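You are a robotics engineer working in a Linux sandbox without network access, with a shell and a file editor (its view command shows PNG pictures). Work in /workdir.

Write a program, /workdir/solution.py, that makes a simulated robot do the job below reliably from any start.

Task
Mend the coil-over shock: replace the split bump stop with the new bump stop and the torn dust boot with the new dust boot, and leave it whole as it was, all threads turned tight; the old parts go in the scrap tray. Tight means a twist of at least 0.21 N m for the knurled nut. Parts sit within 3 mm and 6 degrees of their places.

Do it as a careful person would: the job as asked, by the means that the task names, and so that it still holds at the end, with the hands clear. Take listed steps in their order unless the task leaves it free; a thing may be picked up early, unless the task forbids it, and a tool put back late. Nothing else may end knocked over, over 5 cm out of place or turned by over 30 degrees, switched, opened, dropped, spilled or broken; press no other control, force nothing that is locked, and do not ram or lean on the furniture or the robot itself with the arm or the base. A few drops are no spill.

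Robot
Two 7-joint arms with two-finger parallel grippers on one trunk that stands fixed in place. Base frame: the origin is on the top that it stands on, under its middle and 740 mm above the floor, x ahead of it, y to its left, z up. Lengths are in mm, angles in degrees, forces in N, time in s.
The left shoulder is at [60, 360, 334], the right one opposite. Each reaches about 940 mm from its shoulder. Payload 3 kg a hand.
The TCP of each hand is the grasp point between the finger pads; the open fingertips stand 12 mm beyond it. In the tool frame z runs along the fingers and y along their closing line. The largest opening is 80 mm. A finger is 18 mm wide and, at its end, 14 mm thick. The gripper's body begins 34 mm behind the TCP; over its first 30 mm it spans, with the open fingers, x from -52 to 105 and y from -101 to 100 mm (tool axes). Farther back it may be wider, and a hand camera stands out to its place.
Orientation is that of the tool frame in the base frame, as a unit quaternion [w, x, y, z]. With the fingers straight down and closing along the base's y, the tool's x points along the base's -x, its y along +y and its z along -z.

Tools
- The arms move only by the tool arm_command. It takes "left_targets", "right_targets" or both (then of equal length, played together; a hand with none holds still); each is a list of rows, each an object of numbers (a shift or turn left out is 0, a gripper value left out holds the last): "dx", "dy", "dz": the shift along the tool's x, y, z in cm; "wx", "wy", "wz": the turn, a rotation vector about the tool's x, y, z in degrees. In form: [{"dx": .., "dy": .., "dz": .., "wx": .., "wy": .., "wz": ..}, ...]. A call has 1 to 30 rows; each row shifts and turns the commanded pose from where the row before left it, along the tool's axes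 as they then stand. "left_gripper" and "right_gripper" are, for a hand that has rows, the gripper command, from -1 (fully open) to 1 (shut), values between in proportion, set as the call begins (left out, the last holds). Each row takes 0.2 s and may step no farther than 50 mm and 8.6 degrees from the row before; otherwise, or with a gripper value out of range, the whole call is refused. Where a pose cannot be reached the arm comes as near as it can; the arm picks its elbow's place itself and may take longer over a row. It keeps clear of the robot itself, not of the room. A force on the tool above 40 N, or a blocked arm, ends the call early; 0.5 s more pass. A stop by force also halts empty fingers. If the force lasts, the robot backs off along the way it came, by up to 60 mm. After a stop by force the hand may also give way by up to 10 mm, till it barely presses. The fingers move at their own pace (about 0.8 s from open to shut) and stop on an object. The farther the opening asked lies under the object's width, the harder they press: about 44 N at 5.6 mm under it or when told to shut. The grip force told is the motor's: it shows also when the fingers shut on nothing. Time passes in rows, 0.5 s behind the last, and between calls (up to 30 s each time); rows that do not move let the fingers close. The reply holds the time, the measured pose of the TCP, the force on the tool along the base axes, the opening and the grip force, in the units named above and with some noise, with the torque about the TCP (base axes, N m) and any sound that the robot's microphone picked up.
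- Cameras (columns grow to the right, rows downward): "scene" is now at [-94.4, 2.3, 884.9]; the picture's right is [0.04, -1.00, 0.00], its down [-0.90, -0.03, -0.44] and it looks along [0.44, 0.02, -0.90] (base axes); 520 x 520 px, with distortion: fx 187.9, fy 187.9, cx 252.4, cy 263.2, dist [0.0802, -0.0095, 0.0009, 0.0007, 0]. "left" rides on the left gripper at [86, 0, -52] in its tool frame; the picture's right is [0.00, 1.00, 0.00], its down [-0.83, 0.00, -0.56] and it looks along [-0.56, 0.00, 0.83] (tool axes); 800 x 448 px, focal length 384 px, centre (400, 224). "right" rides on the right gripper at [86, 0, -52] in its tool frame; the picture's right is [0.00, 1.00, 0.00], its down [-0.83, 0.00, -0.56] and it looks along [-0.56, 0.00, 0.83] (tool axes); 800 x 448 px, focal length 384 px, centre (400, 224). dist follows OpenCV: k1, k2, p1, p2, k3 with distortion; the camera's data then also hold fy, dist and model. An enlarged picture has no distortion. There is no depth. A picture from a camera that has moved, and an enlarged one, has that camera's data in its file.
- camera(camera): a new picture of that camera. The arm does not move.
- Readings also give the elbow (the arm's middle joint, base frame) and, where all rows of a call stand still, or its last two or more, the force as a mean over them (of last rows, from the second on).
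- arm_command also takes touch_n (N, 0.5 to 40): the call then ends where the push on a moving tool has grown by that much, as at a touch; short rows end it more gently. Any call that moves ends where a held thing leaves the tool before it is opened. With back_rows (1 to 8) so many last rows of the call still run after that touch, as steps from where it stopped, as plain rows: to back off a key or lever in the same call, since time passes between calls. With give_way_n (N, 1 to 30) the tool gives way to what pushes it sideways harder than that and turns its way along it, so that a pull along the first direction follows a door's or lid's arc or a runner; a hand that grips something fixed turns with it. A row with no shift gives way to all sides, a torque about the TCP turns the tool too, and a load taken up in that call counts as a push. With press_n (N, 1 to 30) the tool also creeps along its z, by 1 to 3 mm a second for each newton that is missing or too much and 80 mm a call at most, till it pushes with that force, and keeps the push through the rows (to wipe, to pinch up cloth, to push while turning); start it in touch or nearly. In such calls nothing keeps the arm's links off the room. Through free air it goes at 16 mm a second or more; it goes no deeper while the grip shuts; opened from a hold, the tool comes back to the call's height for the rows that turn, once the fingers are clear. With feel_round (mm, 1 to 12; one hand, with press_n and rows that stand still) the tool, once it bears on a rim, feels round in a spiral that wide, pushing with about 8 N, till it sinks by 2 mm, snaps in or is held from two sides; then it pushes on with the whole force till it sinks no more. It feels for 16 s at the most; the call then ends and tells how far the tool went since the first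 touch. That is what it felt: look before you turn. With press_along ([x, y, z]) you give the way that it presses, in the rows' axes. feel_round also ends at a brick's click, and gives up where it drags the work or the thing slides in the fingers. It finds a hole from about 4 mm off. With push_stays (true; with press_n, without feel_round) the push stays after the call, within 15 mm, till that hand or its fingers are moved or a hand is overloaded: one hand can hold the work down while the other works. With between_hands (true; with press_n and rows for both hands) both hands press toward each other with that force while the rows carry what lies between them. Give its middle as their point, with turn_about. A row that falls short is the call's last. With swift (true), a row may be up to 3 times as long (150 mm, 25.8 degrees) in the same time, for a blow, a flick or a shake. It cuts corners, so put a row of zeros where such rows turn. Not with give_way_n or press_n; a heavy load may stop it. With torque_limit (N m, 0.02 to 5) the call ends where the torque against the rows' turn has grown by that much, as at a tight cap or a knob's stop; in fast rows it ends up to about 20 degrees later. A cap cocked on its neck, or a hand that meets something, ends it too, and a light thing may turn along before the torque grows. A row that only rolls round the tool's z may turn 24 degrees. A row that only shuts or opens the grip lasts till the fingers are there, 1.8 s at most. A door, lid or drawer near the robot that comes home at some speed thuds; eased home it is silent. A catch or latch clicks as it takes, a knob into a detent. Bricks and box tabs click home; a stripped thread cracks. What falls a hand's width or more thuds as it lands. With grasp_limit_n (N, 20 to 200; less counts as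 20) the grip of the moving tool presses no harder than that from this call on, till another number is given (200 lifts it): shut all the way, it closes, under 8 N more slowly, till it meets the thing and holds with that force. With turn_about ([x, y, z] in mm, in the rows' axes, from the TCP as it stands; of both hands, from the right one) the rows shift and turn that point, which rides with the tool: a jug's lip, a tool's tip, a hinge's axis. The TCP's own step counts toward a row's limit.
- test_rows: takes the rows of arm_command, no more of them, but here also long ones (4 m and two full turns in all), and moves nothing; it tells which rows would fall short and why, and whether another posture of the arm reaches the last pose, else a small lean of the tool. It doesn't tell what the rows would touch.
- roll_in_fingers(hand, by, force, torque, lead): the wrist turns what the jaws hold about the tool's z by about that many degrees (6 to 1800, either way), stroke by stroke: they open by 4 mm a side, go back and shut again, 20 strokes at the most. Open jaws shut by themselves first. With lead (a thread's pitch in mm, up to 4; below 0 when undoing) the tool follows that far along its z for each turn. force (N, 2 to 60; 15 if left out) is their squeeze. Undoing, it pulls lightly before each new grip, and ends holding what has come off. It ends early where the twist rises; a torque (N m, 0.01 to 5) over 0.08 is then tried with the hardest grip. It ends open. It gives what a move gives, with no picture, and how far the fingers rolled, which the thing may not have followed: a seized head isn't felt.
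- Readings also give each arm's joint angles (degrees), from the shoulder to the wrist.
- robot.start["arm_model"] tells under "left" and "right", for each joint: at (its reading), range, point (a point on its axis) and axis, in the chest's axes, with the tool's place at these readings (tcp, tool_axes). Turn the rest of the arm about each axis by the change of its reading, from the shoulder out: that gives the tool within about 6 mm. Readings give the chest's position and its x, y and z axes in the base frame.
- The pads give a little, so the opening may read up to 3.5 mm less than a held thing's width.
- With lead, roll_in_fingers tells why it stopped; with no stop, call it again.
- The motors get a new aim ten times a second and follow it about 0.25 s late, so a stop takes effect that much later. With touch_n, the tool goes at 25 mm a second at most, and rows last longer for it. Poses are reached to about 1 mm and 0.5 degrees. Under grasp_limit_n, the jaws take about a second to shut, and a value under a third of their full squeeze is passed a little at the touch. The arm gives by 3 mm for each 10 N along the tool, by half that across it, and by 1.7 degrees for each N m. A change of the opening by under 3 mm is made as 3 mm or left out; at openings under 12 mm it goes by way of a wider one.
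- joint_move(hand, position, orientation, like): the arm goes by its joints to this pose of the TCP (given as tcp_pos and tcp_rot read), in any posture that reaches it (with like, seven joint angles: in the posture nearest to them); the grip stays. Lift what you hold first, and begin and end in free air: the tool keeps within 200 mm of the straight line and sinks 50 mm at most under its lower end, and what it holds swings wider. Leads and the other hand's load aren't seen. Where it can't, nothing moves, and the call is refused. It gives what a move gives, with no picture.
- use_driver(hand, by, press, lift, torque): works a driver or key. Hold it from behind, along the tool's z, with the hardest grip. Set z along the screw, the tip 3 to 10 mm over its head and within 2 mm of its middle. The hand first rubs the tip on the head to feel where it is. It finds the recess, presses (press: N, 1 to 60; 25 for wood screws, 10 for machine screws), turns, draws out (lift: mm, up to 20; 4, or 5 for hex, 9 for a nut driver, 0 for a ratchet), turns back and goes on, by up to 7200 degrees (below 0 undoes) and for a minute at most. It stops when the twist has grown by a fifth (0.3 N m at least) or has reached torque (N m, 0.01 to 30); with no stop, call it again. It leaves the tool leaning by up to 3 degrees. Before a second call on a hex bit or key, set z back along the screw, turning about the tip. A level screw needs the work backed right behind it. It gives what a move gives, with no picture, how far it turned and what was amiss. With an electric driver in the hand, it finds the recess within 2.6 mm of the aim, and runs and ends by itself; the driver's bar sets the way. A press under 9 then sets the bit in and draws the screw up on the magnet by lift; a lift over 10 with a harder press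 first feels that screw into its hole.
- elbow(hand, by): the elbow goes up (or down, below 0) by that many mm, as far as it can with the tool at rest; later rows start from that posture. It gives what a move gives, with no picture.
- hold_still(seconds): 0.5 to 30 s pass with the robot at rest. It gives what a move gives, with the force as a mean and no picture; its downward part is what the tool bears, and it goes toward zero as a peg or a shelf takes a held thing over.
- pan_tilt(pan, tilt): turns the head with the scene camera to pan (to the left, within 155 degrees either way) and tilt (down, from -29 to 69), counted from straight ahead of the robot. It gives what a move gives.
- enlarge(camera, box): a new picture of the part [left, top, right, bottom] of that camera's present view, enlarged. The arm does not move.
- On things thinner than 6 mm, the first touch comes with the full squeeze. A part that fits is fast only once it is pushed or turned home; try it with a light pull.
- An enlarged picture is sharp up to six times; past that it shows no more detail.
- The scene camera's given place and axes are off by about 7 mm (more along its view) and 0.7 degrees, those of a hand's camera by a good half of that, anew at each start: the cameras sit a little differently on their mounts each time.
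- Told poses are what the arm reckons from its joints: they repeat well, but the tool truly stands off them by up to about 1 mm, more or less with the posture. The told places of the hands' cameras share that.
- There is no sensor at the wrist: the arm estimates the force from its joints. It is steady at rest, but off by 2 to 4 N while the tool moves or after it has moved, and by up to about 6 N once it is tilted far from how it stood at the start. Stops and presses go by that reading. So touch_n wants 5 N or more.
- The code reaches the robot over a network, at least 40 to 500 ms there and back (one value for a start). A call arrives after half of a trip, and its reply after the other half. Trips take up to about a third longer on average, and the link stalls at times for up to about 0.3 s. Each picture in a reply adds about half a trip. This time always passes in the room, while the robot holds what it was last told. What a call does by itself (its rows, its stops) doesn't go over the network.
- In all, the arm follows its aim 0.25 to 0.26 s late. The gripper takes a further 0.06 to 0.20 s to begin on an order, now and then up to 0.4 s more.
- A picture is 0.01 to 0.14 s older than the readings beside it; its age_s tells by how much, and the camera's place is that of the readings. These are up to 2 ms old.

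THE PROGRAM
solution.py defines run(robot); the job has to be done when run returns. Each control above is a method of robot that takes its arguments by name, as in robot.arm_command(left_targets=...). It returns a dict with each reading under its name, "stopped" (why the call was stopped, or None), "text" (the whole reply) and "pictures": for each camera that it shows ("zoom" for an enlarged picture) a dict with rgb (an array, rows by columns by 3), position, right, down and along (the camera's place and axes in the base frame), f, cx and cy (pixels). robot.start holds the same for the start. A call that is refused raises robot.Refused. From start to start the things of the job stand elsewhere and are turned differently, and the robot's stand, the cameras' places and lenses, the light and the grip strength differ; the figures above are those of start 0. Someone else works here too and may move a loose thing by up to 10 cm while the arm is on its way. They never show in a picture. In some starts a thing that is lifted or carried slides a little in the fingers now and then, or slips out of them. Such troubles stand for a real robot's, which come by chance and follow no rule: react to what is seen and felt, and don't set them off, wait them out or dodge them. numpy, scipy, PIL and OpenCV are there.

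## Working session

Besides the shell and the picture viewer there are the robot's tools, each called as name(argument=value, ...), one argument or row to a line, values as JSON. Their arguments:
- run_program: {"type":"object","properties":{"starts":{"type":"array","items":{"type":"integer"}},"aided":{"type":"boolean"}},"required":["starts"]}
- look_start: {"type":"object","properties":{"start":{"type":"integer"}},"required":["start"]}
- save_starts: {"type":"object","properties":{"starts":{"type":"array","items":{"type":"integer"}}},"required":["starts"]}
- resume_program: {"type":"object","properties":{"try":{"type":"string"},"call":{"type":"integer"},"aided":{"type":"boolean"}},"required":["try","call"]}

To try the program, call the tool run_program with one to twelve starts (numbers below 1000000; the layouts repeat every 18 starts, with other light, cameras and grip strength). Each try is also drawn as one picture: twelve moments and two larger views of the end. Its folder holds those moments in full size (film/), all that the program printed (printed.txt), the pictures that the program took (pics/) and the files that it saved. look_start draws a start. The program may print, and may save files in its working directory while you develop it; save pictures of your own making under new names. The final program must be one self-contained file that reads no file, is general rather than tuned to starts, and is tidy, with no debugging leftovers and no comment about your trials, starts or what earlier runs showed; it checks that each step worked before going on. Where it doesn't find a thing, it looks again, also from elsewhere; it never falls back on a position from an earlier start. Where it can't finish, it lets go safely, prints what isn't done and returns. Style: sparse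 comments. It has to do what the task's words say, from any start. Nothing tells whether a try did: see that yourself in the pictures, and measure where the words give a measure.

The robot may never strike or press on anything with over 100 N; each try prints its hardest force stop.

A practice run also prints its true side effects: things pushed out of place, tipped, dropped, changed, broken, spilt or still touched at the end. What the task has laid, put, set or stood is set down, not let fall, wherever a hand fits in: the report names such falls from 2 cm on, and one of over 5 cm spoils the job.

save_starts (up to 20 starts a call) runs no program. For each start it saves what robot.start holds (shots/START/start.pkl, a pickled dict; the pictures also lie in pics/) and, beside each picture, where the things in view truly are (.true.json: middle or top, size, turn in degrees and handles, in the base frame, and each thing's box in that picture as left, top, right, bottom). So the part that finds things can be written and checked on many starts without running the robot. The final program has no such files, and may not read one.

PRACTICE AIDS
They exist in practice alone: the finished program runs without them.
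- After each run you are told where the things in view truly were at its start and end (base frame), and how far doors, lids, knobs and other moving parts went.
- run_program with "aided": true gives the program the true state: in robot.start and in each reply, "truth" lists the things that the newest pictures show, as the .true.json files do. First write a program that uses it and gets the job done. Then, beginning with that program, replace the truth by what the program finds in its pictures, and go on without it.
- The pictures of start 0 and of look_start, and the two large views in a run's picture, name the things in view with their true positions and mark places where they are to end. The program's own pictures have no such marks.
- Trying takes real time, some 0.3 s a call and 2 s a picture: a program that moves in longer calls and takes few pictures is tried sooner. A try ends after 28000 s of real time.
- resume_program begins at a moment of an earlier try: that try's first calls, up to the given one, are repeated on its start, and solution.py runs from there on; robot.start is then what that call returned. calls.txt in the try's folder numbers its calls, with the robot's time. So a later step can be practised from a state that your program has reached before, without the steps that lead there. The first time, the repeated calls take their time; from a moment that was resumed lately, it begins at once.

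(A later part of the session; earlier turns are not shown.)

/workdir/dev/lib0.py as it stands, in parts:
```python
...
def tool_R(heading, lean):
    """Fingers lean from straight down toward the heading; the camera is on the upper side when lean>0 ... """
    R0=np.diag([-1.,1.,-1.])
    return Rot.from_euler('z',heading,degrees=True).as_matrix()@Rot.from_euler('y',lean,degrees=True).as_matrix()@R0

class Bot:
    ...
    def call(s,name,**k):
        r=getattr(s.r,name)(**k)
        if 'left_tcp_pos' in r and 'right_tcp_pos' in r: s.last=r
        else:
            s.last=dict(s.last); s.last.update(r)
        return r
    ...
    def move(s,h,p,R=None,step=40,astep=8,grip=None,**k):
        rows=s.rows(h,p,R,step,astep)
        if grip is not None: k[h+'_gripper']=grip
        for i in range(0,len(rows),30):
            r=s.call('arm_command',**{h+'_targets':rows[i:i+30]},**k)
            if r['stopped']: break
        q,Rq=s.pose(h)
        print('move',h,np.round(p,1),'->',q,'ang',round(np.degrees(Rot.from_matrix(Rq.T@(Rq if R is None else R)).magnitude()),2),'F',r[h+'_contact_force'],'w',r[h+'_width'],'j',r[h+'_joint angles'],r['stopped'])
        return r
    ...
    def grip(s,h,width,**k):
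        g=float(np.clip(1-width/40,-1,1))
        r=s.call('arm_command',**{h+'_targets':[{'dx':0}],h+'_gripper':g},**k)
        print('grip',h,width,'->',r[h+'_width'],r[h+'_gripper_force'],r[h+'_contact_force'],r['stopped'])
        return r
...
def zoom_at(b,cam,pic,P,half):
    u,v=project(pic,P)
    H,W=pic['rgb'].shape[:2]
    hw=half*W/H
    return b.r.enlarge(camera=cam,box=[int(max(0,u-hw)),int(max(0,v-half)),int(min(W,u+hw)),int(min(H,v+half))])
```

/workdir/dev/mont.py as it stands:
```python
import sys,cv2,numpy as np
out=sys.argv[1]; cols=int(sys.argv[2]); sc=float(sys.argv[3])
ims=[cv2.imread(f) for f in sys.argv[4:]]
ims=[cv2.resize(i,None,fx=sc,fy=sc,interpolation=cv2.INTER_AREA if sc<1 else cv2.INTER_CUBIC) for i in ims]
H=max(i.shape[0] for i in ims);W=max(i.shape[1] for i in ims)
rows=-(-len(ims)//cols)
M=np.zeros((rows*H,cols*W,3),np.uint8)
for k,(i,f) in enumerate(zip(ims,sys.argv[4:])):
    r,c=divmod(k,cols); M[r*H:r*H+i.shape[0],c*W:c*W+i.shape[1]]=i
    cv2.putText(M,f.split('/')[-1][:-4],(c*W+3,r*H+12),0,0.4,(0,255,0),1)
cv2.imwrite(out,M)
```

View /tmp/m.png

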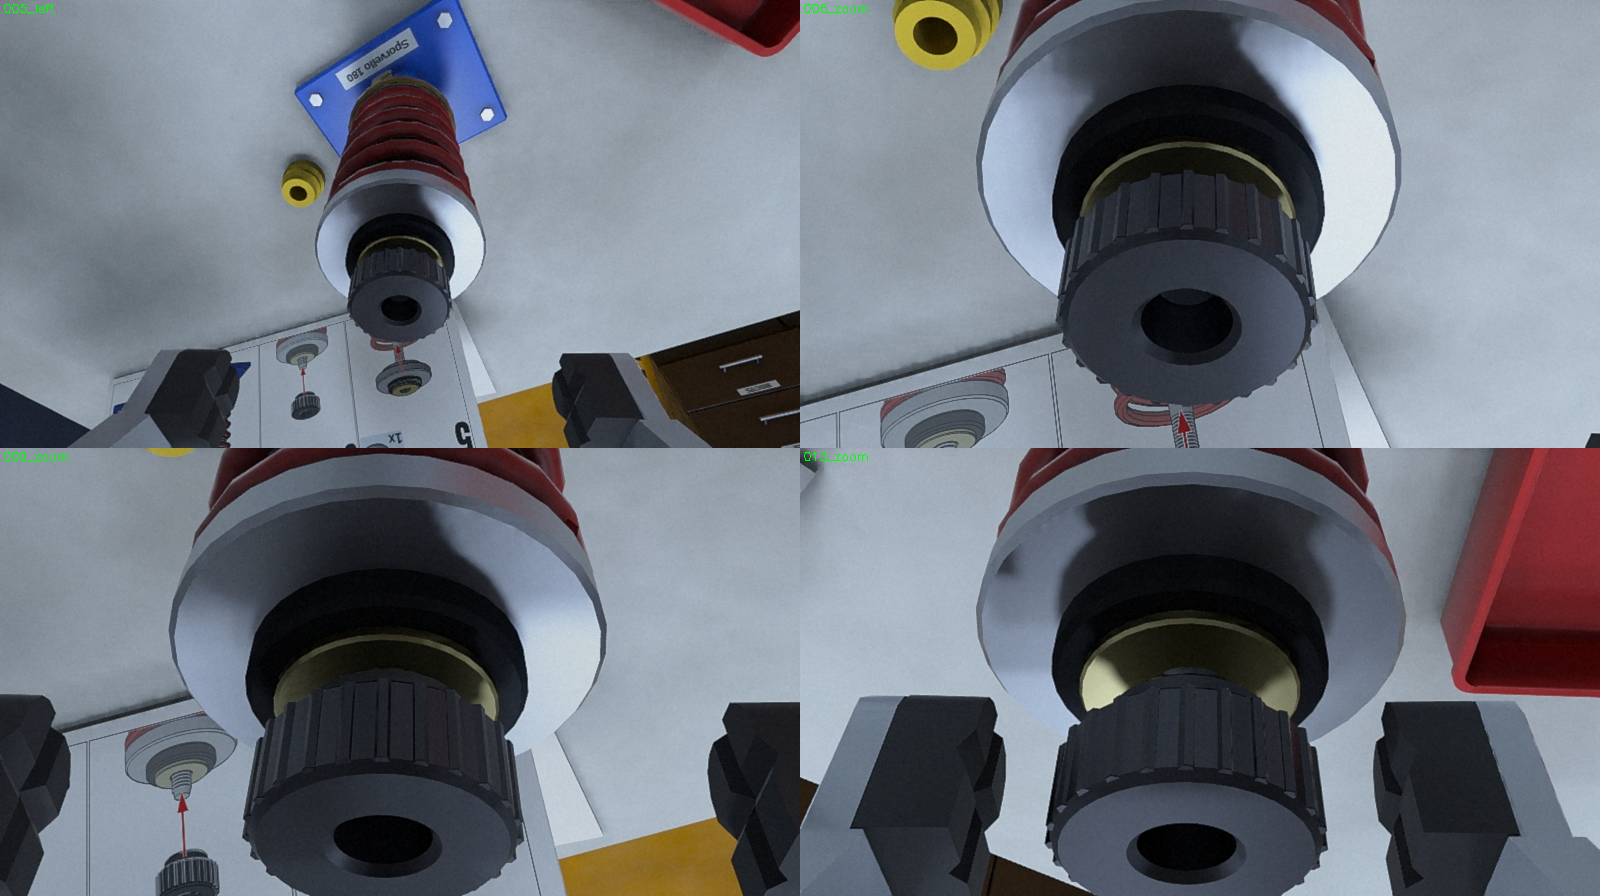

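```bash
cd /workdir; cat > dev/e1.py <<'E'
def truth(r,name):
    for t in r.get('truth',[]):
        if t['name']==name: return t
def brief(r,h):
    L=r['text'].split('\n')
    o='right' if h=='left' else 'left'
    print(' | '.join(l for l in L if not l.startswith((o,'chest','head')) and 'elbow' not in l and 'joint' not in l and 'mean' not in l), '| STOP',r['stopped'])
def run(robot):
    b=Bot(robot)
    S=np.array([280,-50,0.])
    for i in range(4):
        r=b.call('roll_in_fingers',hand='left',by=-1800,lead=-1.5,force=20,torque=1.0)
        brief(r,'left'); print(truth(r,'knurled nut'))
        if r['left_width']<34: break
    robot.camera(camera='left')
E
cat dev/lib0.py dev/e1.py > solution.py
```

```text
(no output)
```

resume_program(
  try="006_start0",
  call=9,
  aided=true,
)

```text
start 0: the program ran to its end; ended at 200 s after 3 calls; force stops 0; side effects: w strut nut is still touched; picture: runs/007_start0/film.png
truly, at the start (base frame, mm): new bump stop middle [294.0, -146.0, 13.0], turned 115.0 degrees; new dust boot middle [152.0, -3.0, 44.0], turned -106.0 degrees; coil spring middle [280.0, -50.0, 114.0], turned -90.0 degrees; spring top cap middle [280.0, -50.0, 169.0], turned -90.0 degrees; knurled nut middle [280.0, -50.0, 188.0], turned -90.0 degrees; torn dust boot middle [280.0, -50.0, 106.0], turned -90.0 degrees; w scrap top [242.0, 172.0, 4.0], turned -52.0 degrees; leaflet middle [517.0, -319.0, 133.0], turned -98.0 degrees
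truly, at the end (base frame, mm): new bump stop middle [294.0, -146.0, 13.0], turned 115.0 degrees; new dust boot middle [152.0, -3.0, 44.0], turned -106.0 degrees; coil spring middle [280.0, -50.0, 114.0], turned -90.0 degrees; spring top cap middle [280.0, -50.0, 169.0], turned -90.0 degrees; knurled nut middle [280.0, -50.0, 202.0], turned -45.0 degrees; torn dust boot middle [280.0, -50.0, 106.0], turned -90.0 degrees; w scrap top [242.0, 172.0, 4.0], turned -52.0 degrees; scrap tray middle [242.0, 172.0, 18.0], turned -52.0 degrees; leaflet middle [517.0, -319.0, 133.0], turned -98.0 degrees
t: 139.6 | left_tcp_pos: [280.4, -49.7, 199.0] | left_tcp_rot: [0.002, -0.261, 0.965, 0.004] | left_contact_force: [-1.9, -0.1, -2.5] | left_moment: [-0.17, -0.16, -0.09] | left_width: 45.2 | left_gripper_force: 0.2 | fingers rolled: -710.0 | strokes: 5 | STOP None
{'name': 'knurled nut', 'centre': [280.0, -50.0, 194.0], 'size': [30.0, 30.0, 16.0], 'yaw': -45.0, 'tilt': 0, 'foot_top_z': [186.0, 202.0]}
t: 200.0 | left_tcp_pos: [280.3, -49.6, 206.8] | left_tcp_rot: [0.001, -0.261, 0.965, 0.002] | left_contact_force: [-1.0, -0.1, -2.6] | left_moment: [-0.13, -0.01, -0.07] | left_width: 29.3 | left_gripper_force: 16.7 | fingers rolled: -720.0 | strokes: 5 | stopped: it has come off its thread and is still held | STOP it has come off its thread and is still held
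{'name': 'knurled nut', 'centre': [280.0, -50.0, 202.0], 'size': [30.0, 30.0, 16.0], 'yaw': -45.0, 'tilt': 1, 'foot_top_z': [194.0, 210.0]}
```

```bash
cd /workdir; cat runs/007_start0/calls.txt | tail -4; cat >> dev/lib0.py <<'E'
def truth(r,name):
    for t in r.get('truth',[]):
        if t['name']==name: return t
def show(r,*names):
    for t in r.get('truth',[]):
        if not names or any(n in t['name'] for n in names): print('   T',t['name'],t.get('centre'),t.get('yaw'),t.get('tilt'),t.get('foot_top_z'),t.get('size'))
def brief(r,h):
    L=r['text'].split('\n')
    o='right' if h=='left' else 'left'
    print(' | '.join(l for l in L if not l.startswith((o,'chest','head')) and 'elbow' not in l and 'joint' not in l and 'mean' not in l), '| STOP',r['stopped'])
E
cat > dev/e1.py <<'E'
def run(robot):
    t0=time.time()
    b=Bot(robot)
    S=np.array([280,-50,0.])
    def look(h,P,half=60):
        pic=robot.camera(camera=h)['pictures'][h]
        z=zoom_at(b,h,pic,P,half)
    R=tool_R(-30,0); h='left'
    b.move(h,S+[0,0,240],R)
    look(h,S+[0,0,185],60)
    N=np.array([380,110,0.])
    b.move(h,N+[0,0,240],R); b.move(h,N+[0,0,30],R)
    r=b.move(h,N+[0,0,8],R,step=5,touch_n=6); show(r,'nut')
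    b.grip(h,60); r=b.move(h,N+[0,0,240],R); show(r,'nut')
    print('real',time.time()-t0,'sim',r['t'])
    b.move(h,S+[0,0,240],R,grip=-1)
    b.move(h,S+[0,0,172],R,step=20)
    r=b.grip(h,0,grasp_limit_n=25); show(r,'cap')
    r=b.move(h,S+[0,0,240],R,step=15); show(r,'cap','spring')
    look(h,S+[0,0,175],90)
    C=np.array([380,30,0.])
    b.move(h,C+[0,0,240],R); b.move(h,C+[0,0,35],R)
    r=b.move(h,C+[0,0,8],R,step=5,touch_n=6); show(r,'cap')
    b.grip(h,80); r=b.move(h,C+[0,0,60],R); show(r,'cap')
    look(h,C+[0,0,10],90)
    b.move(h,C+[0,0,240],R)
    b.move(h,S+[0,0,240],R)
    b.move(h,S+[0,0,164],R,step=20,touch_n=10)
    look(h,S+[0,0,160],120)
    r=b.grip(h,0,grasp_limit_n=25); show(r,'spring')
    r=b.move(h,S+[0,0,310],R,step=15); show(r,'spring','boot')
    look(h,S+[0,0,190],90)
    C=np.array([380,-50,0.])
    b.move(h,C+[0,0,310],R); b.move(h,C+[0,0,115],R)
    r=b.move(h,C+[0,0,90],R,step=5,touch_n=6); show(r,'spring')
    b.grip(h,80); r=b.move(h,C+[0,0,150],R); show(r,'spring')
    look(h,C+[0,0,60],110)
    b.move(h,C+[0,0,260],R)
    r=b.move(h,S+[0,0,260],R); show(r)
    look(h,S+[0,0,140],110)
    print('real',time.time()-t0,'sim',r['t'])
E
cat dev/lib0.py dev/e1.py > solution.py
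```

```text
9 77.0 s roll_in_fingers
10 139.6 s roll_in_fingers
11 200.0 s roll_in_fingers
12 200.2 s camera
```

resume_program(
  try="007_start0",
  call=11,
  aided=true,
)

```text
start 0: the program ran to its end; ended at 249 s after 41 calls; force stops 3, the hardest at 94 N; side effects: none; picture: runs/008_start0/film.png
truly, at the start (base frame, mm): new bump stop middle [294.0, -146.0, 13.0], turned 115.0 degrees; new dust boot middle [152.0, -3.0, 44.0], turned -106.0 degrees; coil spring middle [280.0, -50.0, 114.0], turned -90.0 degrees; spring top cap middle [280.0, -50.0, 169.0], turned -90.0 degrees; knurled nut middle [280.0, -50.0, 188.0], turned -90.0 degrees; torn dust boot middle [280.0, -50.0, 106.0], turned -90.0 degrees; w scrap top [242.0, 172.0, 4.0], turned -52.0 degrees; leaflet middle [517.0, -319.0, 133.0], turned -98.0 degrees
truly, at the end (base frame, mm): new bump stop middle [294.0, -146.0, 13.0], turned 115.0 degrees; new dust boot middle [152.0, -3.0, 44.0], turned -106.0 degrees; coil spring middle [285.0, -42.0, 155.0], turned -73.0 degrees; spring top cap middle [370.0, 24.0, 11.0], turned -78.0 degrees; knurled nut middle [379.0, 109.0, 8.0], turned -105.0 degrees; torn dust boot middle [283.0, -45.0, 147.0], turned -73.0 degrees; w scrap top [242.0, 172.0, 4.0], turned -52.0 degrees; scrap tray middle [242.0, 172.0, 18.0], turned -52.0 degrees; leaflet middle [517.0, -319.0, 133.0], turned -98.0 degrees
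106.0 0 [0.0, 87.0] [58.0, 58.0, 87.0]
   T coil spring [285.0, -42.0, 155.0] -75.0 10 [99.0, 211.0] [58.0, 58.0, 98.0]
   T spring top cap [370.0, 24.0, 11.0] -78.0 0 [0.0, 21.0] [58.0, 58.0, 21.0]
   T torn dust boot [283.0, -45.0, 147.0] -75.0 10 [97.0, 197.0] [58.0, 58.0, 87.0]
move left [380. -50. 310.] -> [380.3 -49.1 310.1] ang 0.19 F [-2.6, -0.1, -1.0] w 0.0 j [23.3, -3.8, 28.3, 125.9, 2.0, 57.6, 20.6] None
move left [380. -50. 115.] -> [380.  -51.2 148.6] ang 0.83 F [-1.2, -0.4, 1.3] w 0.0 j [25.1, 14.0, 26.6, 132.5, -10.5, 36.3, 29.6] stopped in row 5 (left hand): the force on the tool passed its limit at 69 N (the readings are from after the stop); the commanded pose is now the measured one
move left [380. -50.  90.] -> [380.  -51.2 148.7] ang 0.74 F [-0.5, 0.3, -0.7] w 0.0 j [25.1, 14.0, 26.5, 132.5, -10.5, 36.2, 29.6] stopped in row 2 (left hand): the force on the tool changed by as much as was asked; the commanded pose now lies on the row's line, as far along as the tool got
   T coil spring [285.0, -42.0, 155.0] -74.0 10 [99.0, 210.0] [58.0, 58.0, 98.0]
   T spring top cap [370.0, 24.0, 11.0] -78.0 0 [0.0, 21.0] [58.0, 58.0, 21.0]
grip left 80 -> 79.9 0.0 [-2.2, -0.1, 0.4] None
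move left [380. -50. 150.] -> [379.5 -49.9 149.9] ang 0.23 F [-1.2, -1.1, 0.1] w 79.9 j [25.0, 13.4, 26.5, 133.3, -10.5, 35.2, 29.7] None
   T coil spring [285.0, -42.0, 155.0] -73.0 10 [99.0, 210.0] [58.0, 58.0, 98.0]
   T spring top cap [370.0, 24.0, 11.0] -78.0 0 [0.0, 21.0] [58.0, 58.0, 21.0]
move left [380. -50. 260.] -> [378.9 -49.6 260.1] ang 0.37 F [-1.4, 0.4, -2.4] w 79.9 j [23.1, 0.0, 29.0, 130.0, -0.2, 49.6, 22.3] None
move left [280. -50. 260.] -> [280.6 -49.3 259.4] ang 0.54 F [0.4, 0.7, -0.7] w 79.9 j [28.4, -10.3, 33.2, 140.1, 7.2, 48.4, 26.0] None
   T new bump stop [294.0, -146.0, 13.0] 115.0 0 [0.0, 26.0] [32.0, 32.0, 26.0]
   T new dust boot [152.0, -3.0, 44.0] -106.0 0 [0.0, 87.0] [58.0, 58.0, 87.0]
   T coil spring [285.0, -42.0, 155.0] -73.0 10 [99.0, 211.0] [58.0, 58.0, 98.0]
   T spring top cap [370.0, 24.0, 11.0] -78.0 0 [0.0, 21.0] [58.0, 58.0, 21.0]
   T knurled nut [379.0, 109.0, 8.0] -105.0 0 [0.0, 16.0] [30.0, 30.0, 16.0]
   T torn dust boot [283.0, -45.0, 147.0] -73.0 10 [97.0, 197.0] [58.0, 58.0, 87.0]
   T w scrap None -52.0 None None [164.0, 144.0]
   T scrap tray [242.0, 172.0, 18.0] -52.0 0 [0.0, 35.0] [170.0, 150.0, 35.0]
   T leaflet [517.0, -319.0, 133.0] -98.0 0 [0.0, 265.0] [420.0, 193.0, 265.0]
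real 96.5078775882721 sim 248.2
```

```bash
cd /workdir; cut -c1-200 runs/008_start0/printed.txt; ls runs/008_start0/pics
```

```text
move left [280. -50. 240.] -> [279.9 -50.1 240.2] ang 0.52 F [-0.4, 0.1, -1.9] w 29.0 j [32.8, -7.7, 29.0, 141.2, 5.1, 45.4, 28.4] None
move left [380. 110. 240.] -> [381.2 109.4 241. ] ang 0.44 F [-1.7, -1.1, -1.9] w 29.0 j [24.2, -17.0, 14.1, 151.3, 5.4, 45.5, 3.8] None
move left [380. 110.  30.] -> [379.  109.8  29.3] ang 0.3 F [-1.2, 1.0, -0.7] w 29.0 j [27.4, 19.6, 7.3, 152.3, -14.8, 8.8, 18.7] None
move left [380. 110.   8.] -> [379.1 109.2  12.4] ang 0.38 F [-0.8, 0.3, 1.2] w 29.0 j [29.5, 23.0, 5.0, 151.1, -16.1, 6.5, 19.9] stopped in row 5 (left hand): the force on the tool changed by as much
   T knurled nut [379.0, 109.0, 8.0] -105.0 0 [0.0, 16.0] [30.0, 30.0, 16.0]
grip left 60 -> 60.1 0.0 [-1.4, 1.0, 0.0] None
move left [380. 110. 240.] -> [378.2 111.3 240.4] ang 0.63 F [-1.4, 0.6, -1.9] w 60.1 j [21.5, -18.1, 16.9, 152.4, 7.5, 44.7, 2.2] None
   T knurled nut [379.0, 109.0, 8.0] -105.0 0 [0.0, 16.0] [30.0, 30.0, 16.0]
real 19.650177240371704 sim 211.7
move left [280. -50. 240.] -> [279.9 -50.2 239.3] ang 0.26 F [-0.1, 0.7, -1.2] w 79.9 j [29.1, -7.6, 32.7, 140.9, 5.7, 45.8, 27.8] None
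move left [280. -50. 172.] -> [279.9 -50.4 171.9] ang 0.35 F [0.1, 0.0, 0.0] w 79.9 j [28.4, 2.0, 33.3, 143.5, -1.8, 35.1, 32.9] None
grip left 0 -> 58.0 21.8 [0.6, 0.4, -0.8] None
   T spring top cap [280.0, -50.0, 168.0] -90.0 0 [158.0, 179.0] [58.0, 58.0, 21.0]
move left [280. -50. 240.] -> [280.1 -49.7 241.3] ang 0.29 F [-1.1, 1.1, -4.9] w 58.0 j [29.0, -7.9, 32.7, 140.9, 6.1, 46.1, 27.0] None
   T coil spring [280.0, -50.0, 183.0] -90.0 0 [134.0, 233.0] [58.0, 58.0, 98.0]
   T spring top cap [280.0, -50.0, 238.0] -90.0 0 [227.0, 249.0] [58.0, 58.0, 21.0]
move left [380.  30. 240.] -> [379.8  31.4 239.3] ang 0.37 F [-2.1, 0.3, -0.7] w 57.5 j [22.3, -8.4, 23.6, 142.6, 4.7, 45.0, 12.4] None
move left [380.  30.  35.] -> [381.   29.5 163.2] ang 0.42 F [-0.2, 1.9, -0.2] w 57.5 j [21.4, 2.2, 24.2, 145.0, -1.3, 32.7, 16.9] stopped in row 4 (left hand): the force on the tool passed its limit 
move left [380.  30.   8.] -> [381.2  28.7 162.5] ang 0.82 F [0.2, 0.0, -0.7] w 57.5 j [21.4, 2.3, 24.2, 145.0, -0.7, 32.3, 16.3] stopped in row 3 (left hand): the force on the tool changed by as much
   T spring top cap [381.0, 29.0, 158.0] -89.0 3 [145.0, 171.0] [58.0, 58.0, 21.0]
grip left 80 -> 79.7 0.1 [0.6, 1.0, 0.1] None
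move left [380.  30.  60.] -> [382.9  26.  158.6] ang 2.23 F [-1.2, 0.0, -0.9] w 79.7 j [21.0, 3.3, 24.4, 144.8, 1.1, 31.3, 14.8] stopped in row 2 (left hand): the force on the tool passed its limit a
   T spring top cap [370.0, 24.0, 11.0] -78.0 0 [0.0, 21.0] [58.0, 58.0, 21.0]
move left [380.  30. 240.] -> [379.7  29.9 240.6] ang 0.29 F [0.1, -0.2, -1.7] w 79.7 j [21.5, -8.4, 24.6, 142.2, 4.4, 45.5, 12.5] None
move left [280. -50. 240.] -> [279.7 -49.8 239.5] ang 0.5 F [-0.3, 0.7, -0.9] w 79.7 j [28.2, -7.9, 33.7, 141.1, 5.5, 45.6, 27.8] None
move left [280. -50. 164.] -> [280.5 -50.  212.4] ang 0.43 F [-0.3, -0.1, 0.6] w 79.7 j [27.8, -4.2, 34.2, 142.3, 3.0, 41.3, 29.5] stopped in row 2 (left hand): the force on the tool changed by as muc
grip left 0 -> 7.8 31.0 [-7.8, -15.4, 0.0] None
   T coil spring [286.0, -42.0, 155.0] -72.0 11 [99.0, 211.0] [58.0, 58.0, 98.0]
   T spring top cap [370.0, 24.0, 11.0] -78.0 0 [0.0, 21.0] [58.0, 58.0, 21.0]
move left [280. -50. 310.] -> [281.  -48.7 247.7] ang 0.15 F [0.2, 1.3, -1.6] w 0.0 j [28.3, -9.0, 33.2, 140.8, 6.6, 46.9, 26.8] stopped in row 3 (left hand): the held thing left the tool; the command
   T new dust boot [152.0, -3.0, 44.0] -106.0 0 [0.0, 87.0] [58.0, 58.0, 87.0]
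   T coil spring [285.0, -42.0, 155.0] -75.0 10 [99.0, 211.0] [58.0, 58.0, 98.0]
   T spring top cap [370.0, 24.0, 11.0] -78.0 0 [0.0, 21.0] [58.0, 58.0, 21.0]
   T torn dust boot [283.0, -45.0, 147.0] -75.0 10 [97.0, 197.0] [58.0, 58.0, 87.0]
move left [380. -50. 310.] -> [380.3 -49.1 310.1] ang 0.19 F [-2.6, -0.1, -1.0] w 0.0 j [23.3, -3.8, 28.3, 125.9, 2.0, 57.6, 20.6] None
move left [380. -50. 115.] -> [380.  -51.2 148.6] ang 0.83 F [-1.2, -0.4, 1.3] w 0.0 j [25.1, 14.0, 26.6, 132.5, -10.5, 36.3, 29.6] stopped in row 5 (left hand): the force on the tool passed its limit
move left [380. -50.  90.] -> [380.  -51.2 148.7] ang 0.74 F [-0.5, 0.3, -0.7] w 0.0 j [25.1, 14.0, 26.5, 132.5, -10.5, 36.2, 29.6] stopped in row 2 (left hand): the force on the tool changed by as mu
   T coil spring [285.0, -42.0, 155.0] -74.0 10 [99.0, 210.0] [58.0, 58.0, 98.0]
   T spring top cap [370.0, 24.0, 11.0] -78.0 0 [0.0, 21.0] [58.0, 58.0, 21.0]
grip left 80 -> 79.9 0.0 [-2.2, -0.1, 0.4] None
move left [380. -50. 150.] -> [379.5 -49.9 149.9] ang 0.23 F [-1.2, -1.1, 0.1] w 79.9 j [25.0, 13.4, 26.5, 133.3, -10.5, 35.2, 29.7] None
   T coil spring [285.0, -42.0, 155.0] -73.0 10 [99.0, 210.0] [58.0, 58.0, 98.0]
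   T spring top cap [370.0, 24.0, 11.0] -78.0 0 [0.0, 21.0] [58.0, 58.0, 21.0]
move left [380. -50. 260.] -> [378.9 -49.6 260.1] ang 0.37 F [-1.4, 0.4, -2.4] w 79.9 j [23.1, 0.0, 29.0, 130.0, -0.2, 49.6, 22.3] None
move left [280. -50. 260.] -> [280.6 -49.3 259.4] ang 0.54 F [0.4, 0.7, -0.7] w 79.9 j [28.4, -10.3, 33.2, 140.1, 7.2, 48.4, 26.0] None
   T new bump stop [294.0, -146.0, 13.0] 115.0 0 [0.0, 26.0] [32.0, 32.0, 26.0]
   T new dust boot [152.0, -3.0, 44.0] -106.0 0 [0.0, 87.0] [58.0, 58.0, 87.0]
   T coil spring [285.0, -42.0, 155.0] -73.0 10 [99.0, 211.0] [58.0, 58.0, 98.0]
   T spring top cap [370.0, 24.0, 11.0] -78.0 0 [0.0, 21.0] [58.0, 58.0, 21.0]
   T knurled nut [379.0, 109.0, 8.0] -105.0 0 [0.0, 16.0] [30.0, 30.0, 16.0]
   T torn dust boot [283.0, -45.0, 147.0] -73.0 10 [97.0, 197.0] [58.0, 58.0, 87.0]
   T w scrap None -52.0 None None [164.0, 144.0]
   T scrap tray [242.0, 172.0, 18.0] -52.0 0 [0.0, 35.0] [170.0, 150.0, 35.0]
   T leaflet [517.0, -319.0, 133.0] -98.0 0 [0.0, 265.0] [420.0, 193.0, 265.0]
real 96.5078775882721 sim 248.2
019_left.json
019_left.png
020_zoom.json
020_zoom.png
031_left.json
031_left.png
032_zoom.json
032_zoom.png
039_left.json
039_left.png
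040_zoom.json
040_zoom.png
044_left.json
044_left.png
045_zoom.json
045_zoom.png
049_left.json
049_left.png
050_zoom.json
050_zoom.png
056_left.json
056_left.png
057_zoom.json
057_zoom.png
060_left.json
060_left.png
061_zoom.json
061_zoom.png
```

```bash
cd /workdir; python3 dev/mont.py /tmp/m.png 2 0.9 runs/008_start0/pics/{019_left,020_zoom,031_left,032_zoom,039_left,060_left}.png; cat runs/008_start0/calls.txt | sed -n 12,30p
```

```text
12 202.4 s arm_command
13 202.6 s camera
14 202.9 s enlarge
15 204.7 s arm_command
16 206.6 s arm_command
17 208.4 s arm_command
18 209.7 s arm_command
19 211.7 s arm_command
20 213.5 s arm_command
21 215.0 s arm_command
22 217.1 s arm_command
23 218.8 s arm_command
24 219.0 s camera
25 219.3 s enlarge
26 220.9 s arm_command
27 222.3 s arm_command
28 223.5 s arm_command
29 224.8 s arm_command
30 225.9 s arm_command
```

View /tmp/m.png

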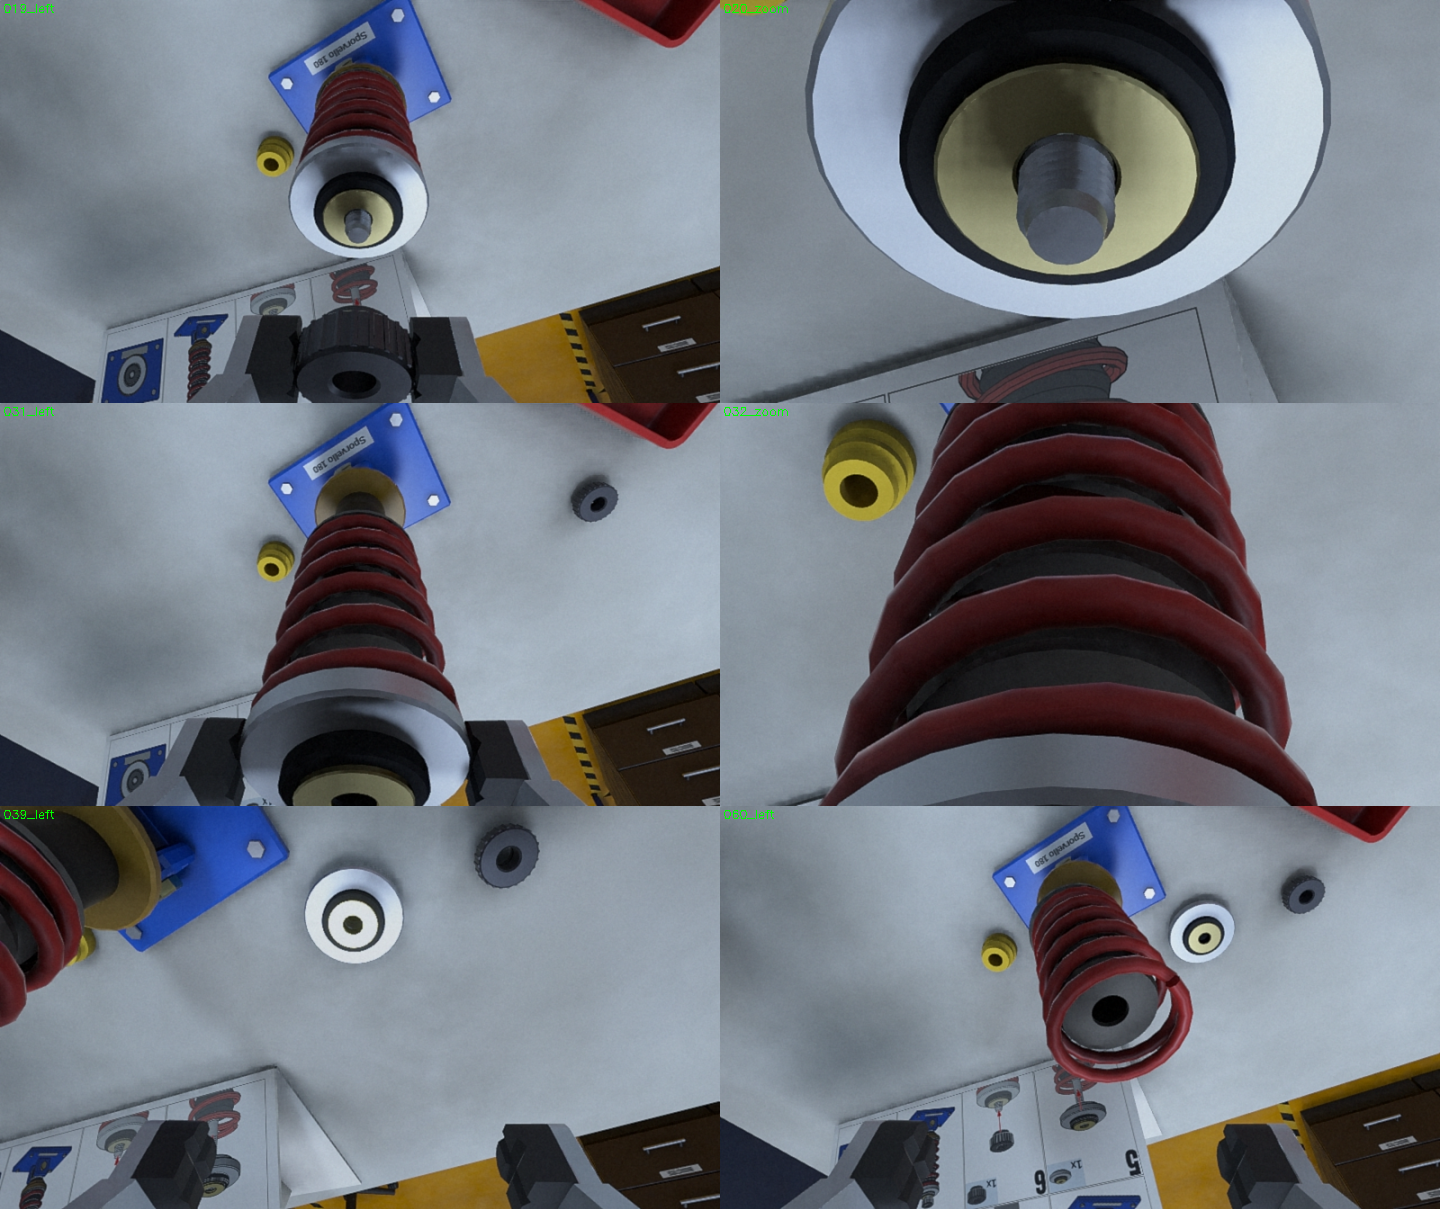

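```bash
cd /workdir; python3 - <<'E'
s=open('dev/lib0.py').read()
s=s.replace("""print('move',h,np.round(p,1),'->',q,'ang',round(np.degrees(Rot.from_matrix(Rq.T@(Rq if R is None else R)).magnitude()),2),'F',r[h+'_contact_force'],'w',r[h+'_width'],'j',r[h+'_joint angles'],r['stopped'])""",
"""print('move',h,np.round(p,1),'->',q,'F',r[h+'_contact_force'],'w',r[h+'_width'],(r['stopped'] or '')[:90])""")
s=s.replace("""t.get('foot_top_z'),t.get('size'))""","""t.get('foot_top_z'))""")
open('dev/lib0.py','w').write(s)
E
cat > dev/e1.py <<'E'
def run(robot):
    t0=time.time()
    b=Bot(robot)
    S=np.array([280,-50,0.])
    def look(h,P,half=60):
        pic=robot.camera(camera=h)['pictures'][h]
        z=zoom_at(b,h,pic,P,half)
    R=tool_R(-30,0); h='left'
    b.move(h,S+[0,0,176.5],R,step=20)
    r=b.grip(h,0,grasp_limit_n=25); show(r,'cap')
    for z in (180,186,200):
        r=b.move(h,S+[0,0,z],R,step=5); show(r,'cap','coil','torn')
    look(h,S+[0,0,165],110)
    if truth(r,'coil spring')['centre'][2]>117: return
    r=b.move(h,S+[0,0,240],R)
    look(h,S+[0,0,165],110)
    C=np.array([380,30,0.])
    b.move(h,C+[0,0,240],R); b.move(h,C+[0,0,35],R)
    r=b.move(h,C+[0,0,12],R,step=5,touch_n=6); show(r,'cap')
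    b.grip(h,80); r=b.move(h,C+[0,0,240],R); show(r,'cap')
    b.move(h,S+[0,0,240],R)
    b.move(h,S+[0,0,185],R)
    b.move(h,S+[0,0,162],R,step=20,touch_n=10)
    look(h,S+[0,0,160],120)
    r=b.grip(h,0,grasp_limit_n=25); show(r,'coil')
    for z in (165,170,180):
        r=b.move(h,S+[0,0,z],R,step=5); show(r,'coil','torn')
    look(h,S+[0,0,100],110)
    print('real',time.time()-t0,'sim',r['t'])
E
cat dev/lib0.py dev/e1.py > solution.py
```

```text
(no output)
```

resume_program(
  try="008_start0",
  call=20,
  aided=true,
)

```text
start 0: the program ran to its end; ended at 242 s after 26 calls; force stops 0; side effects: w strut spring is still touched; picture: runs/009_start0/film.png
truly, at the start (base frame, mm): new bump stop middle [294.0, -146.0, 13.0], turned 115.0 degrees; new dust boot middle [152.0, -3.0, 44.0], turned -106.0 degrees; coil spring middle [280.0, -50.0, 114.0], turned -90.0 degrees; spring top cap middle [280.0, -50.0, 169.0], turned -90.0 degrees; knurled nut middle [280.0, -50.0, 188.0], turned -90.0 degrees; torn dust boot middle [280.0, -50.0, 106.0], turned -90.0 degrees; w scrap top [242.0, 172.0, 4.0], turned -52.0 degrees; leaflet middle [517.0, -319.0, 133.0], turned -98.0 degrees
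truly, at the end (base frame, mm): new bump stop middle [294.0, -146.0, 13.0], turned 115.0 degrees; new dust boot middle [152.0, -3.0, 44.0], turned -106.0 degrees; coil spring middle [280.0, -49.0, 131.0], turned -90.0 degrees; spring top cap middle [379.0, 31.0, 11.0], turned -89.0 degrees; knurled nut middle [379.0, 109.0, 8.0], turned -105.0 degrees; split bump stop middle [280.0, -50.0, 125.0], turned -90.0 degrees; torn dust boot middle [281.0, -49.0, 106.0], turned -89.0 degrees; w scrap top [242.0, 172.0, 4.0], turned -52.0 degrees; scrap tray middle [242.0, 172.0, 18.0], turned -52.0 degrees; leaflet middle [517.0, -319.0, 133.0], turned -98.0 degrees
T spring top cap [280.0, -50.0, 169.0] -90.0 0 [158.0, 179.0]
move left [280. -50. 180.] -> [280.1 -50.1 179.3] F [-0.6, 0.3, -2.3] w 57.5 
   T coil spring [280.0, -50.0, 114.0] -90.0 0 [65.0, 163.0]
   T spring top cap [279.0, -50.0, 171.0] -89.0 0 [160.0, 182.0]
   T torn dust boot [280.0, -50.0, 106.0] -90.0 0 [62.0, 149.0]
move left [280. -50. 186.] -> [280.3 -49.7 187.2] F [0.5, -1.7, -3.5] w 57.5 
   T coil spring [280.0, -50.0, 114.0] -90.0 0 [65.0, 163.0]
   T spring top cap [280.0, -49.0, 179.0] -90.0 0 [169.0, 190.0]
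   T torn dust boot [280.0, -50.0, 106.0] -90.0 0 [62.0, 149.0]
move left [280. -50. 200.] -> [279.8 -50.1 200.1] F [-0.6, 1.0, -2.5] w 57.5 
   T coil spring [280.0, -50.0, 114.0] -90.0 0 [65.0, 163.0]
   T spring top cap [279.0, -50.0, 192.0] -89.0 0 [181.0, 202.0]
   T torn dust boot [280.0, -50.0, 106.0] -90.0 0 [62.0, 149.0]
move left [280. -50. 240.] -> [279.5 -50.2 239.9] F [-1.3, 0.7, -3.1] w 57.5 
move left [380.  30. 240.] -> [379.9  31.  239.5] F [-2.0, 0.0, -1.7] w 57.5 
move left [380.  30.  35.] -> [380.9  30.   35.1] F [-1.3, 0.0, -1.3] w 57.5 
move left [380.  30.  12.] -> [380.3  29.7  18.1] F [-0.6, 0.6, -0.7] w 57.5 stopped in row 5 (left hand): the force on the tool changed by as much as was asked; the c
   T spring top cap [380.0, 30.0, 11.0] -89.0 0 [0.0, 21.0]
grip left 80 -> 79.7 0.0 [-1.3, 1.1, -0.8] None
move left [380.  30. 240.] -> [379.1  30.3 239.4] F [-1.0, 0.5, -1.4] w 79.7 
   T spring top cap [379.0, 31.0, 11.0] -89.0 0 [0.0, 21.0]
move left [280. -50. 240.] -> [281.1 -51.1 239.9] F [-0.6, 1.3, -1.0] w 79.7 
move left [280. -50. 185.] -> [279.9 -49.4 184.4] F [-0.7, -0.1, -0.5] w 79.7 
move left [280. -50. 162.] -> [279.7 -50.3 162.5] F [-1.7, 0.2, 0.7] w 79.7 
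grip left 0 -> 58.2 22.2 [-1.1, 0.4, 0.4] None
   T coil spring [280.0, -50.0, 114.0] -90.0 0 [65.0, 163.0]
move left [280. -50. 165.] -> [280.3 -50.  163.7] F [-1.6, -0.2, -3.8] w 58.2 
   T coil spring [280.0, -49.0, 115.0] -90.0 1 [66.0, 165.0]
   T torn dust boot [280.0, -49.0, 106.0] -90.0 0 [63.0, 150.0]
move left [280. -50. 170.] -> [280.  -50.1 171.5] F [-0.8, 1.0, -3.8] w 58.2 
   T coil spring [280.0, -50.0, 123.0] -90.0 1 [73.0, 172.0]
   T torn dust boot [281.0, -49.0, 106.0] -89.0 0 [62.0, 149.0]
move left [280. -50. 180.] -> [280.  -49.8 180.1] F [-0.1, 1.1, -4.2] w 58.2 
   T coil spring [280.0, -49.0, 131.0] -90.0 1 [82.0, 181.0]
   T torn dust boot [281.0, -49.0, 106.0] -89.0 0 [62.0, 149.0]
real 35.835012912750244 sim 241.0
```

```bash
cd /workdir; ls runs/009_start0/pics | grep png | tr '\n' ' '
```

```text
032_left.png 033_zoom.png 035_left.png 036_zoom.png 046_left.png 047_zoom.png 053_left.png 054_zoom.png 
```

```bash
cd /workdir; python3 dev/mont.py /tmp/m.png 2 0.8 runs/009_start0/pics/{035_left,036_zoom,046_left,054_zoom}.png; tail -3 runs/009_start0/calls.txt
```

```text
44 241.0 s arm_command
45 241.2 s camera
46 241.5 s enlarge
```

View /tmp/m.png

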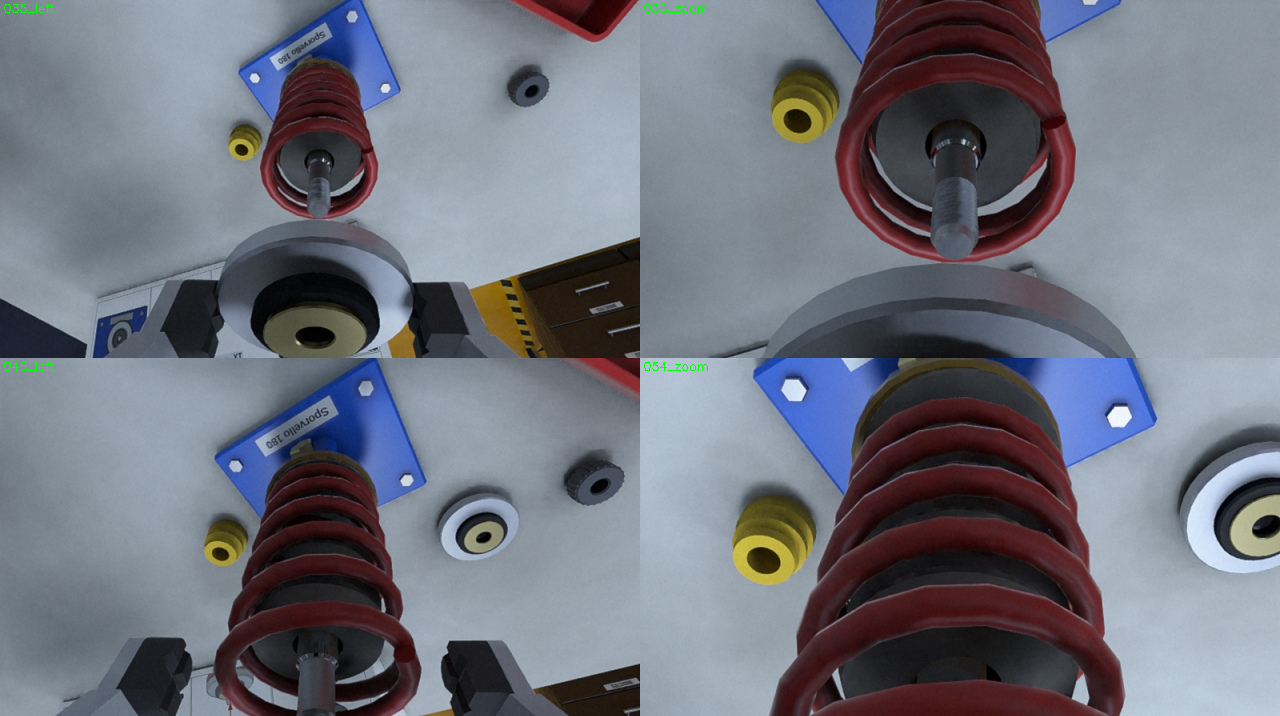

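```bash
cd /workdir; cat > dev/e1.py <<'E'
def run(robot):
    t0=time.time()
    b=Bot(robot)
    S=np.array([280,-50,0.])
    def look(h,P,half=60):
        pic=robot.camera(camera=h)['pictures'][h]
        z=zoom_at(b,h,pic,P,half)
    R=tool_R(-30,0); h='left'
    for z in (220,260,305):
        r=b.move(h,S+[0,0,z],R,step=10); show(r,'coil','torn')
    if truth(r,'torn dust boot') and truth(r,'torn dust boot')['centre'][2]>110: return
    C=np.array([190,60,0.])
    C=np.array([440,60,0.])
    b.move(h,C+[0,0,305],R); b.move(h,C+[0,0,115],R)
    r=b.move(h,C+[0,0,90],R,step=5,touch_n=6); show(r,'coil')
    b.grip(h,80); r=b.move(h,C+[0,0,260],R); show(r,'coil')
    r=b.move(h,S+[0,0,260],R)
    look(h,S+[0,0,130],100)
    R=tool_R(-70,45)
    r=b.move(h,S+[0,0,260],R); print(r['left_joint angles'])
    z=R[:,2]
    r=b.move(h,S+[0,0,135]-z*70,R); print(r['left_joint angles'])
    look(h,S+[0,0,130],100)
    r=b.move(h,S+[0,0,135],R,step=15,touch_n=8)
    look(h,S+[0,0,149],110)
    r=b.grip(h,0,grasp_limit_n=20); show(r,'torn','split')
    for z in (138,145,160,200,285):
        r=b.move(h,S+[0,0,z],R,step=10); show(r,'torn','split')
        if r['stopped']: return
    look(h,S+[0,0,285],150)
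    print('real',time.time()-t0,'sim',r['t'])
E
cat dev/lib0.py dev/e1.py > solution.py
```

```text
(no output)
```

resume_program(
  try="009_start0",
  call=44,
  aided=true,
)

```text
start 0: the program ran to its end; ended at 278 s after 26 calls; force stops 0; side effects: w strut boot old is still touched; picture: runs/010_start0/film.png
truly, at the start (base frame, mm): new bump stop middle [294.0, -146.0, 13.0], turned 115.0 degrees; new dust boot middle [152.0, -3.0, 44.0], turned -106.0 degrees; coil spring middle [280.0, -50.0, 114.0], turned -90.0 degrees; spring top cap middle [280.0, -50.0, 169.0], turned -90.0 degrees; knurled nut middle [280.0, -50.0, 188.0], turned -90.0 degrees; torn dust boot middle [280.0, -50.0, 106.0], turned -90.0 degrees; w scrap top [242.0, 172.0, 4.0], turned -52.0 degrees; leaflet middle [517.0, -319.0, 133.0], turned -98.0 degrees
truly, at the end (base frame, mm): new bump stop middle [294.0, -146.0, 13.0], turned 115.0 degrees; new dust boot middle [152.0, -3.0, 44.0], turned -106.0 degrees; coil spring middle [439.0, 61.0, 49.0], turned -90.0 degrees; spring top cap middle [379.0, 31.0, 11.0], turned -89.0 degrees; knurled nut middle [379.0, 109.0, 8.0], turned -105.0 degrees; split bump stop middle [280.0, -50.0, 125.0], turned -90.0 degrees; torn dust boot middle [280.0, -48.0, 255.0], turned -89.0 degrees; w scrap top [242.0, 172.0, 4.0], turned -52.0 degrees; scrap tray middle [242.0, 172.0, 18.0], turned -52.0 degrees; leaflet middle [517.0, -319.0, 133.0], turned -98.0 degrees
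]
   T torn dust boot [281.0, -49.0, 106.0] -89.0 0 [62.0, 149.0]
move left [280. -50. 305.] -> [279.6 -49.9 305. ] F [-1.2, 0.5, -4.6] w 58.2 
   T coil spring [280.0, -49.0, 257.0] -90.0 1 [207.0, 306.0]
   T torn dust boot [281.0, -49.0, 106.0] -89.0 0 [62.0, 149.0]
move left [440.  60. 305.] -> [438.8  59.8 305.2] F [-1.3, 0.5, -3.6] w 58.2 
move left [440.  60. 115.] -> [441.2  60.3 115.3] F [-1.5, -0.1, -3.2] w 58.2 
move left [440.  60.  90.] -> [441.   60.6  98. ] F [-0.3, 1.2, -2.9] w 58.2 stopped in row 6 (left hand): the force on the tool changed by as much as was asked; the c
   T coil spring [440.0, 61.0, 49.0] -90.0 1 [0.0, 99.0]
grip left 80 -> 79.9 0.0 [-0.3, 1.7, -0.9] None
move left [440.  60. 260.] -> [439.6  59.7 260.3] F [-1.2, -0.4, -1.4] w 79.9 
   T coil spring [439.0, 61.0, 49.0] -90.0 0 [0.0, 98.0]
move left [280. -50. 260.] -> [279.7 -50.9 258.7] F [-0.1, 1.2, -0.4] w 79.9 
move left [280. -50. 260.] -> [281.7 -50.1 260.2] F [-2.1, -1.0, -1.3] w 79.9 
[33.3, 22.6, 34.3, 103.1, -12.0, 103.8, 3.0]
move left [296.9 -96.5 184.5] -> [296.  -96.5 184.6] F [-1.8, 1.0, -0.8] w 79.9 
[38.5, 37.0, 31.6, 93.4, -16.9, 100.8, 6.3]
move left [280. -50. 135.] -> [279.9 -50.4 134.9] F [-2.0, -1.4, -1.4] w 79.9 
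grip left 0 -> 43.1 22.9 [-1.8, -1.4, -1.1] None
   T split bump stop [280.0, -50.0, 125.0] -90.0 0 [112.0, 138.0]
   T torn dust boot [280.0, -49.0, 106.0] -89.0 0 [62.0, 149.0]
move left [280. -50. 138.] -> [280.1 -50.2 138. ] F [-1.1, -1.8, -3.1] w 43.1 
   T split bump stop [280.0, -50.0, 125.0] -90.0 0 [112.0, 138.0]
   T torn dust boot [280.0, -49.0, 108.0] -89.0 0 [65.0, 152.0]
move left [280. -50. 145.] -> [280.2 -50.  144.4] F [-2.2, -3.8, -3.4] w 43.1 
   T split bump stop [280.0, -50.0, 125.0] -90.0 0 [112.0, 138.0]
   T torn dust boot [280.0, -49.0, 115.0] -89.0 0 [71.0, 159.0]
move left [280. -50. 160.] -> [280.3 -50.3 160.3] F [-1.5, -2.0, -2.5] w 43.1 
   T split bump stop [280.0, -50.0, 125.0] -90.0 0 [112.0, 138.0]
   T torn dust boot [280.0, -49.0, 131.0] -88.0 0 [87.0, 175.0]
move left [280. -50. 200.] -> [279.7 -49.4 200.1] F [-1.5, -0.4, -1.9] w 43.1 
   T split bump stop [280.0, -50.0, 125.0] -90.0 0 [112.0, 138.0]
   T torn dust boot [280.0, -48.0, 171.0] -89.0 0 [127.0, 214.0]
move left [280. -50. 285.] -> [279.6 -49.6 284.8] F [-1.2, 0.6, -2.6] w 43.3 
   T split bump stop [280.0, -50.0, 125.0] -90.0 0 [112.0, 138.0]
   T torn dust boot [280.0, -48.0, 255.0] -89.0 0 [212.0, 299.0]
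real 50.98314619064331 sim 277.8
```

```bash
cd /workdir; ls runs/010_start0/pics | grep png | tr '\n' ' '; head -c 900 runs/010_start0/printed.txt; tail -3 runs/010_start0/calls.txt
```

```text
065_left.png 066_zoom.png 069_left.png 070_zoom.png 073_left.png 074_zoom.png 081_left.png 082_zoom.png move left [280. -50. 220.] -> [279.7 -50.8 219.3] F [-1.0, 0.0, -3.7] w 58.2 
   T coil spring [279.0, -50.0, 171.0] -90.0 1 [121.0, 220.0]
   T torn dust boot [281.0, -49.0, 106.0] -89.0 0 [62.0, 149.0]
move left [280. -50. 260.] -> [280.4 -48.8 260.3] F [-1.0, -0.1, -4.7] w 58.2 
   T coil spring [280.0, -48.0, 212.0] -90.0 1 [162.0, 261.0]
   T torn dust boot [281.0, -49.0, 106.0] -89.0 0 [62.0, 149.0]
move left [280. -50. 305.] -> [279.6 -49.9 305. ] F [-1.2, 0.5, -4.6] w 58.2 
   T coil spring [280.0, -49.0, 257.0] -90.0 1 [207.0, 306.0]
   T torn dust boot [281.0, -49.0, 106.0] -89.0 0 [62.0, 149.0]
move left [440.  60. 305.] -> [438.8  59.8 305.2] F [-1.3, 0.5, -3.6] w 58.2 
move left [440.  60. 115.] -> [441.2  60.3 115.3] F [-1.5, -0.1, -3.2] w 58.2 
move left [440.  60.  90.] -> [441.   60.6  98. ] F [-0.3, 1.2, -2.9] w 58.2 stopped in row 6 (left hand): the force on the tool c68 277.8 s arm_command
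69 278.0 s camera
70 278.2 s enlarge
```

```bash
cd /workdir; python3 dev/mont.py /tmp/m.png 2 0.8 runs/010_start0/pics/{066_zoom,069_left,070_zoom,073_left,074_zoom,081_left}.png
```

```text
(no output)
```

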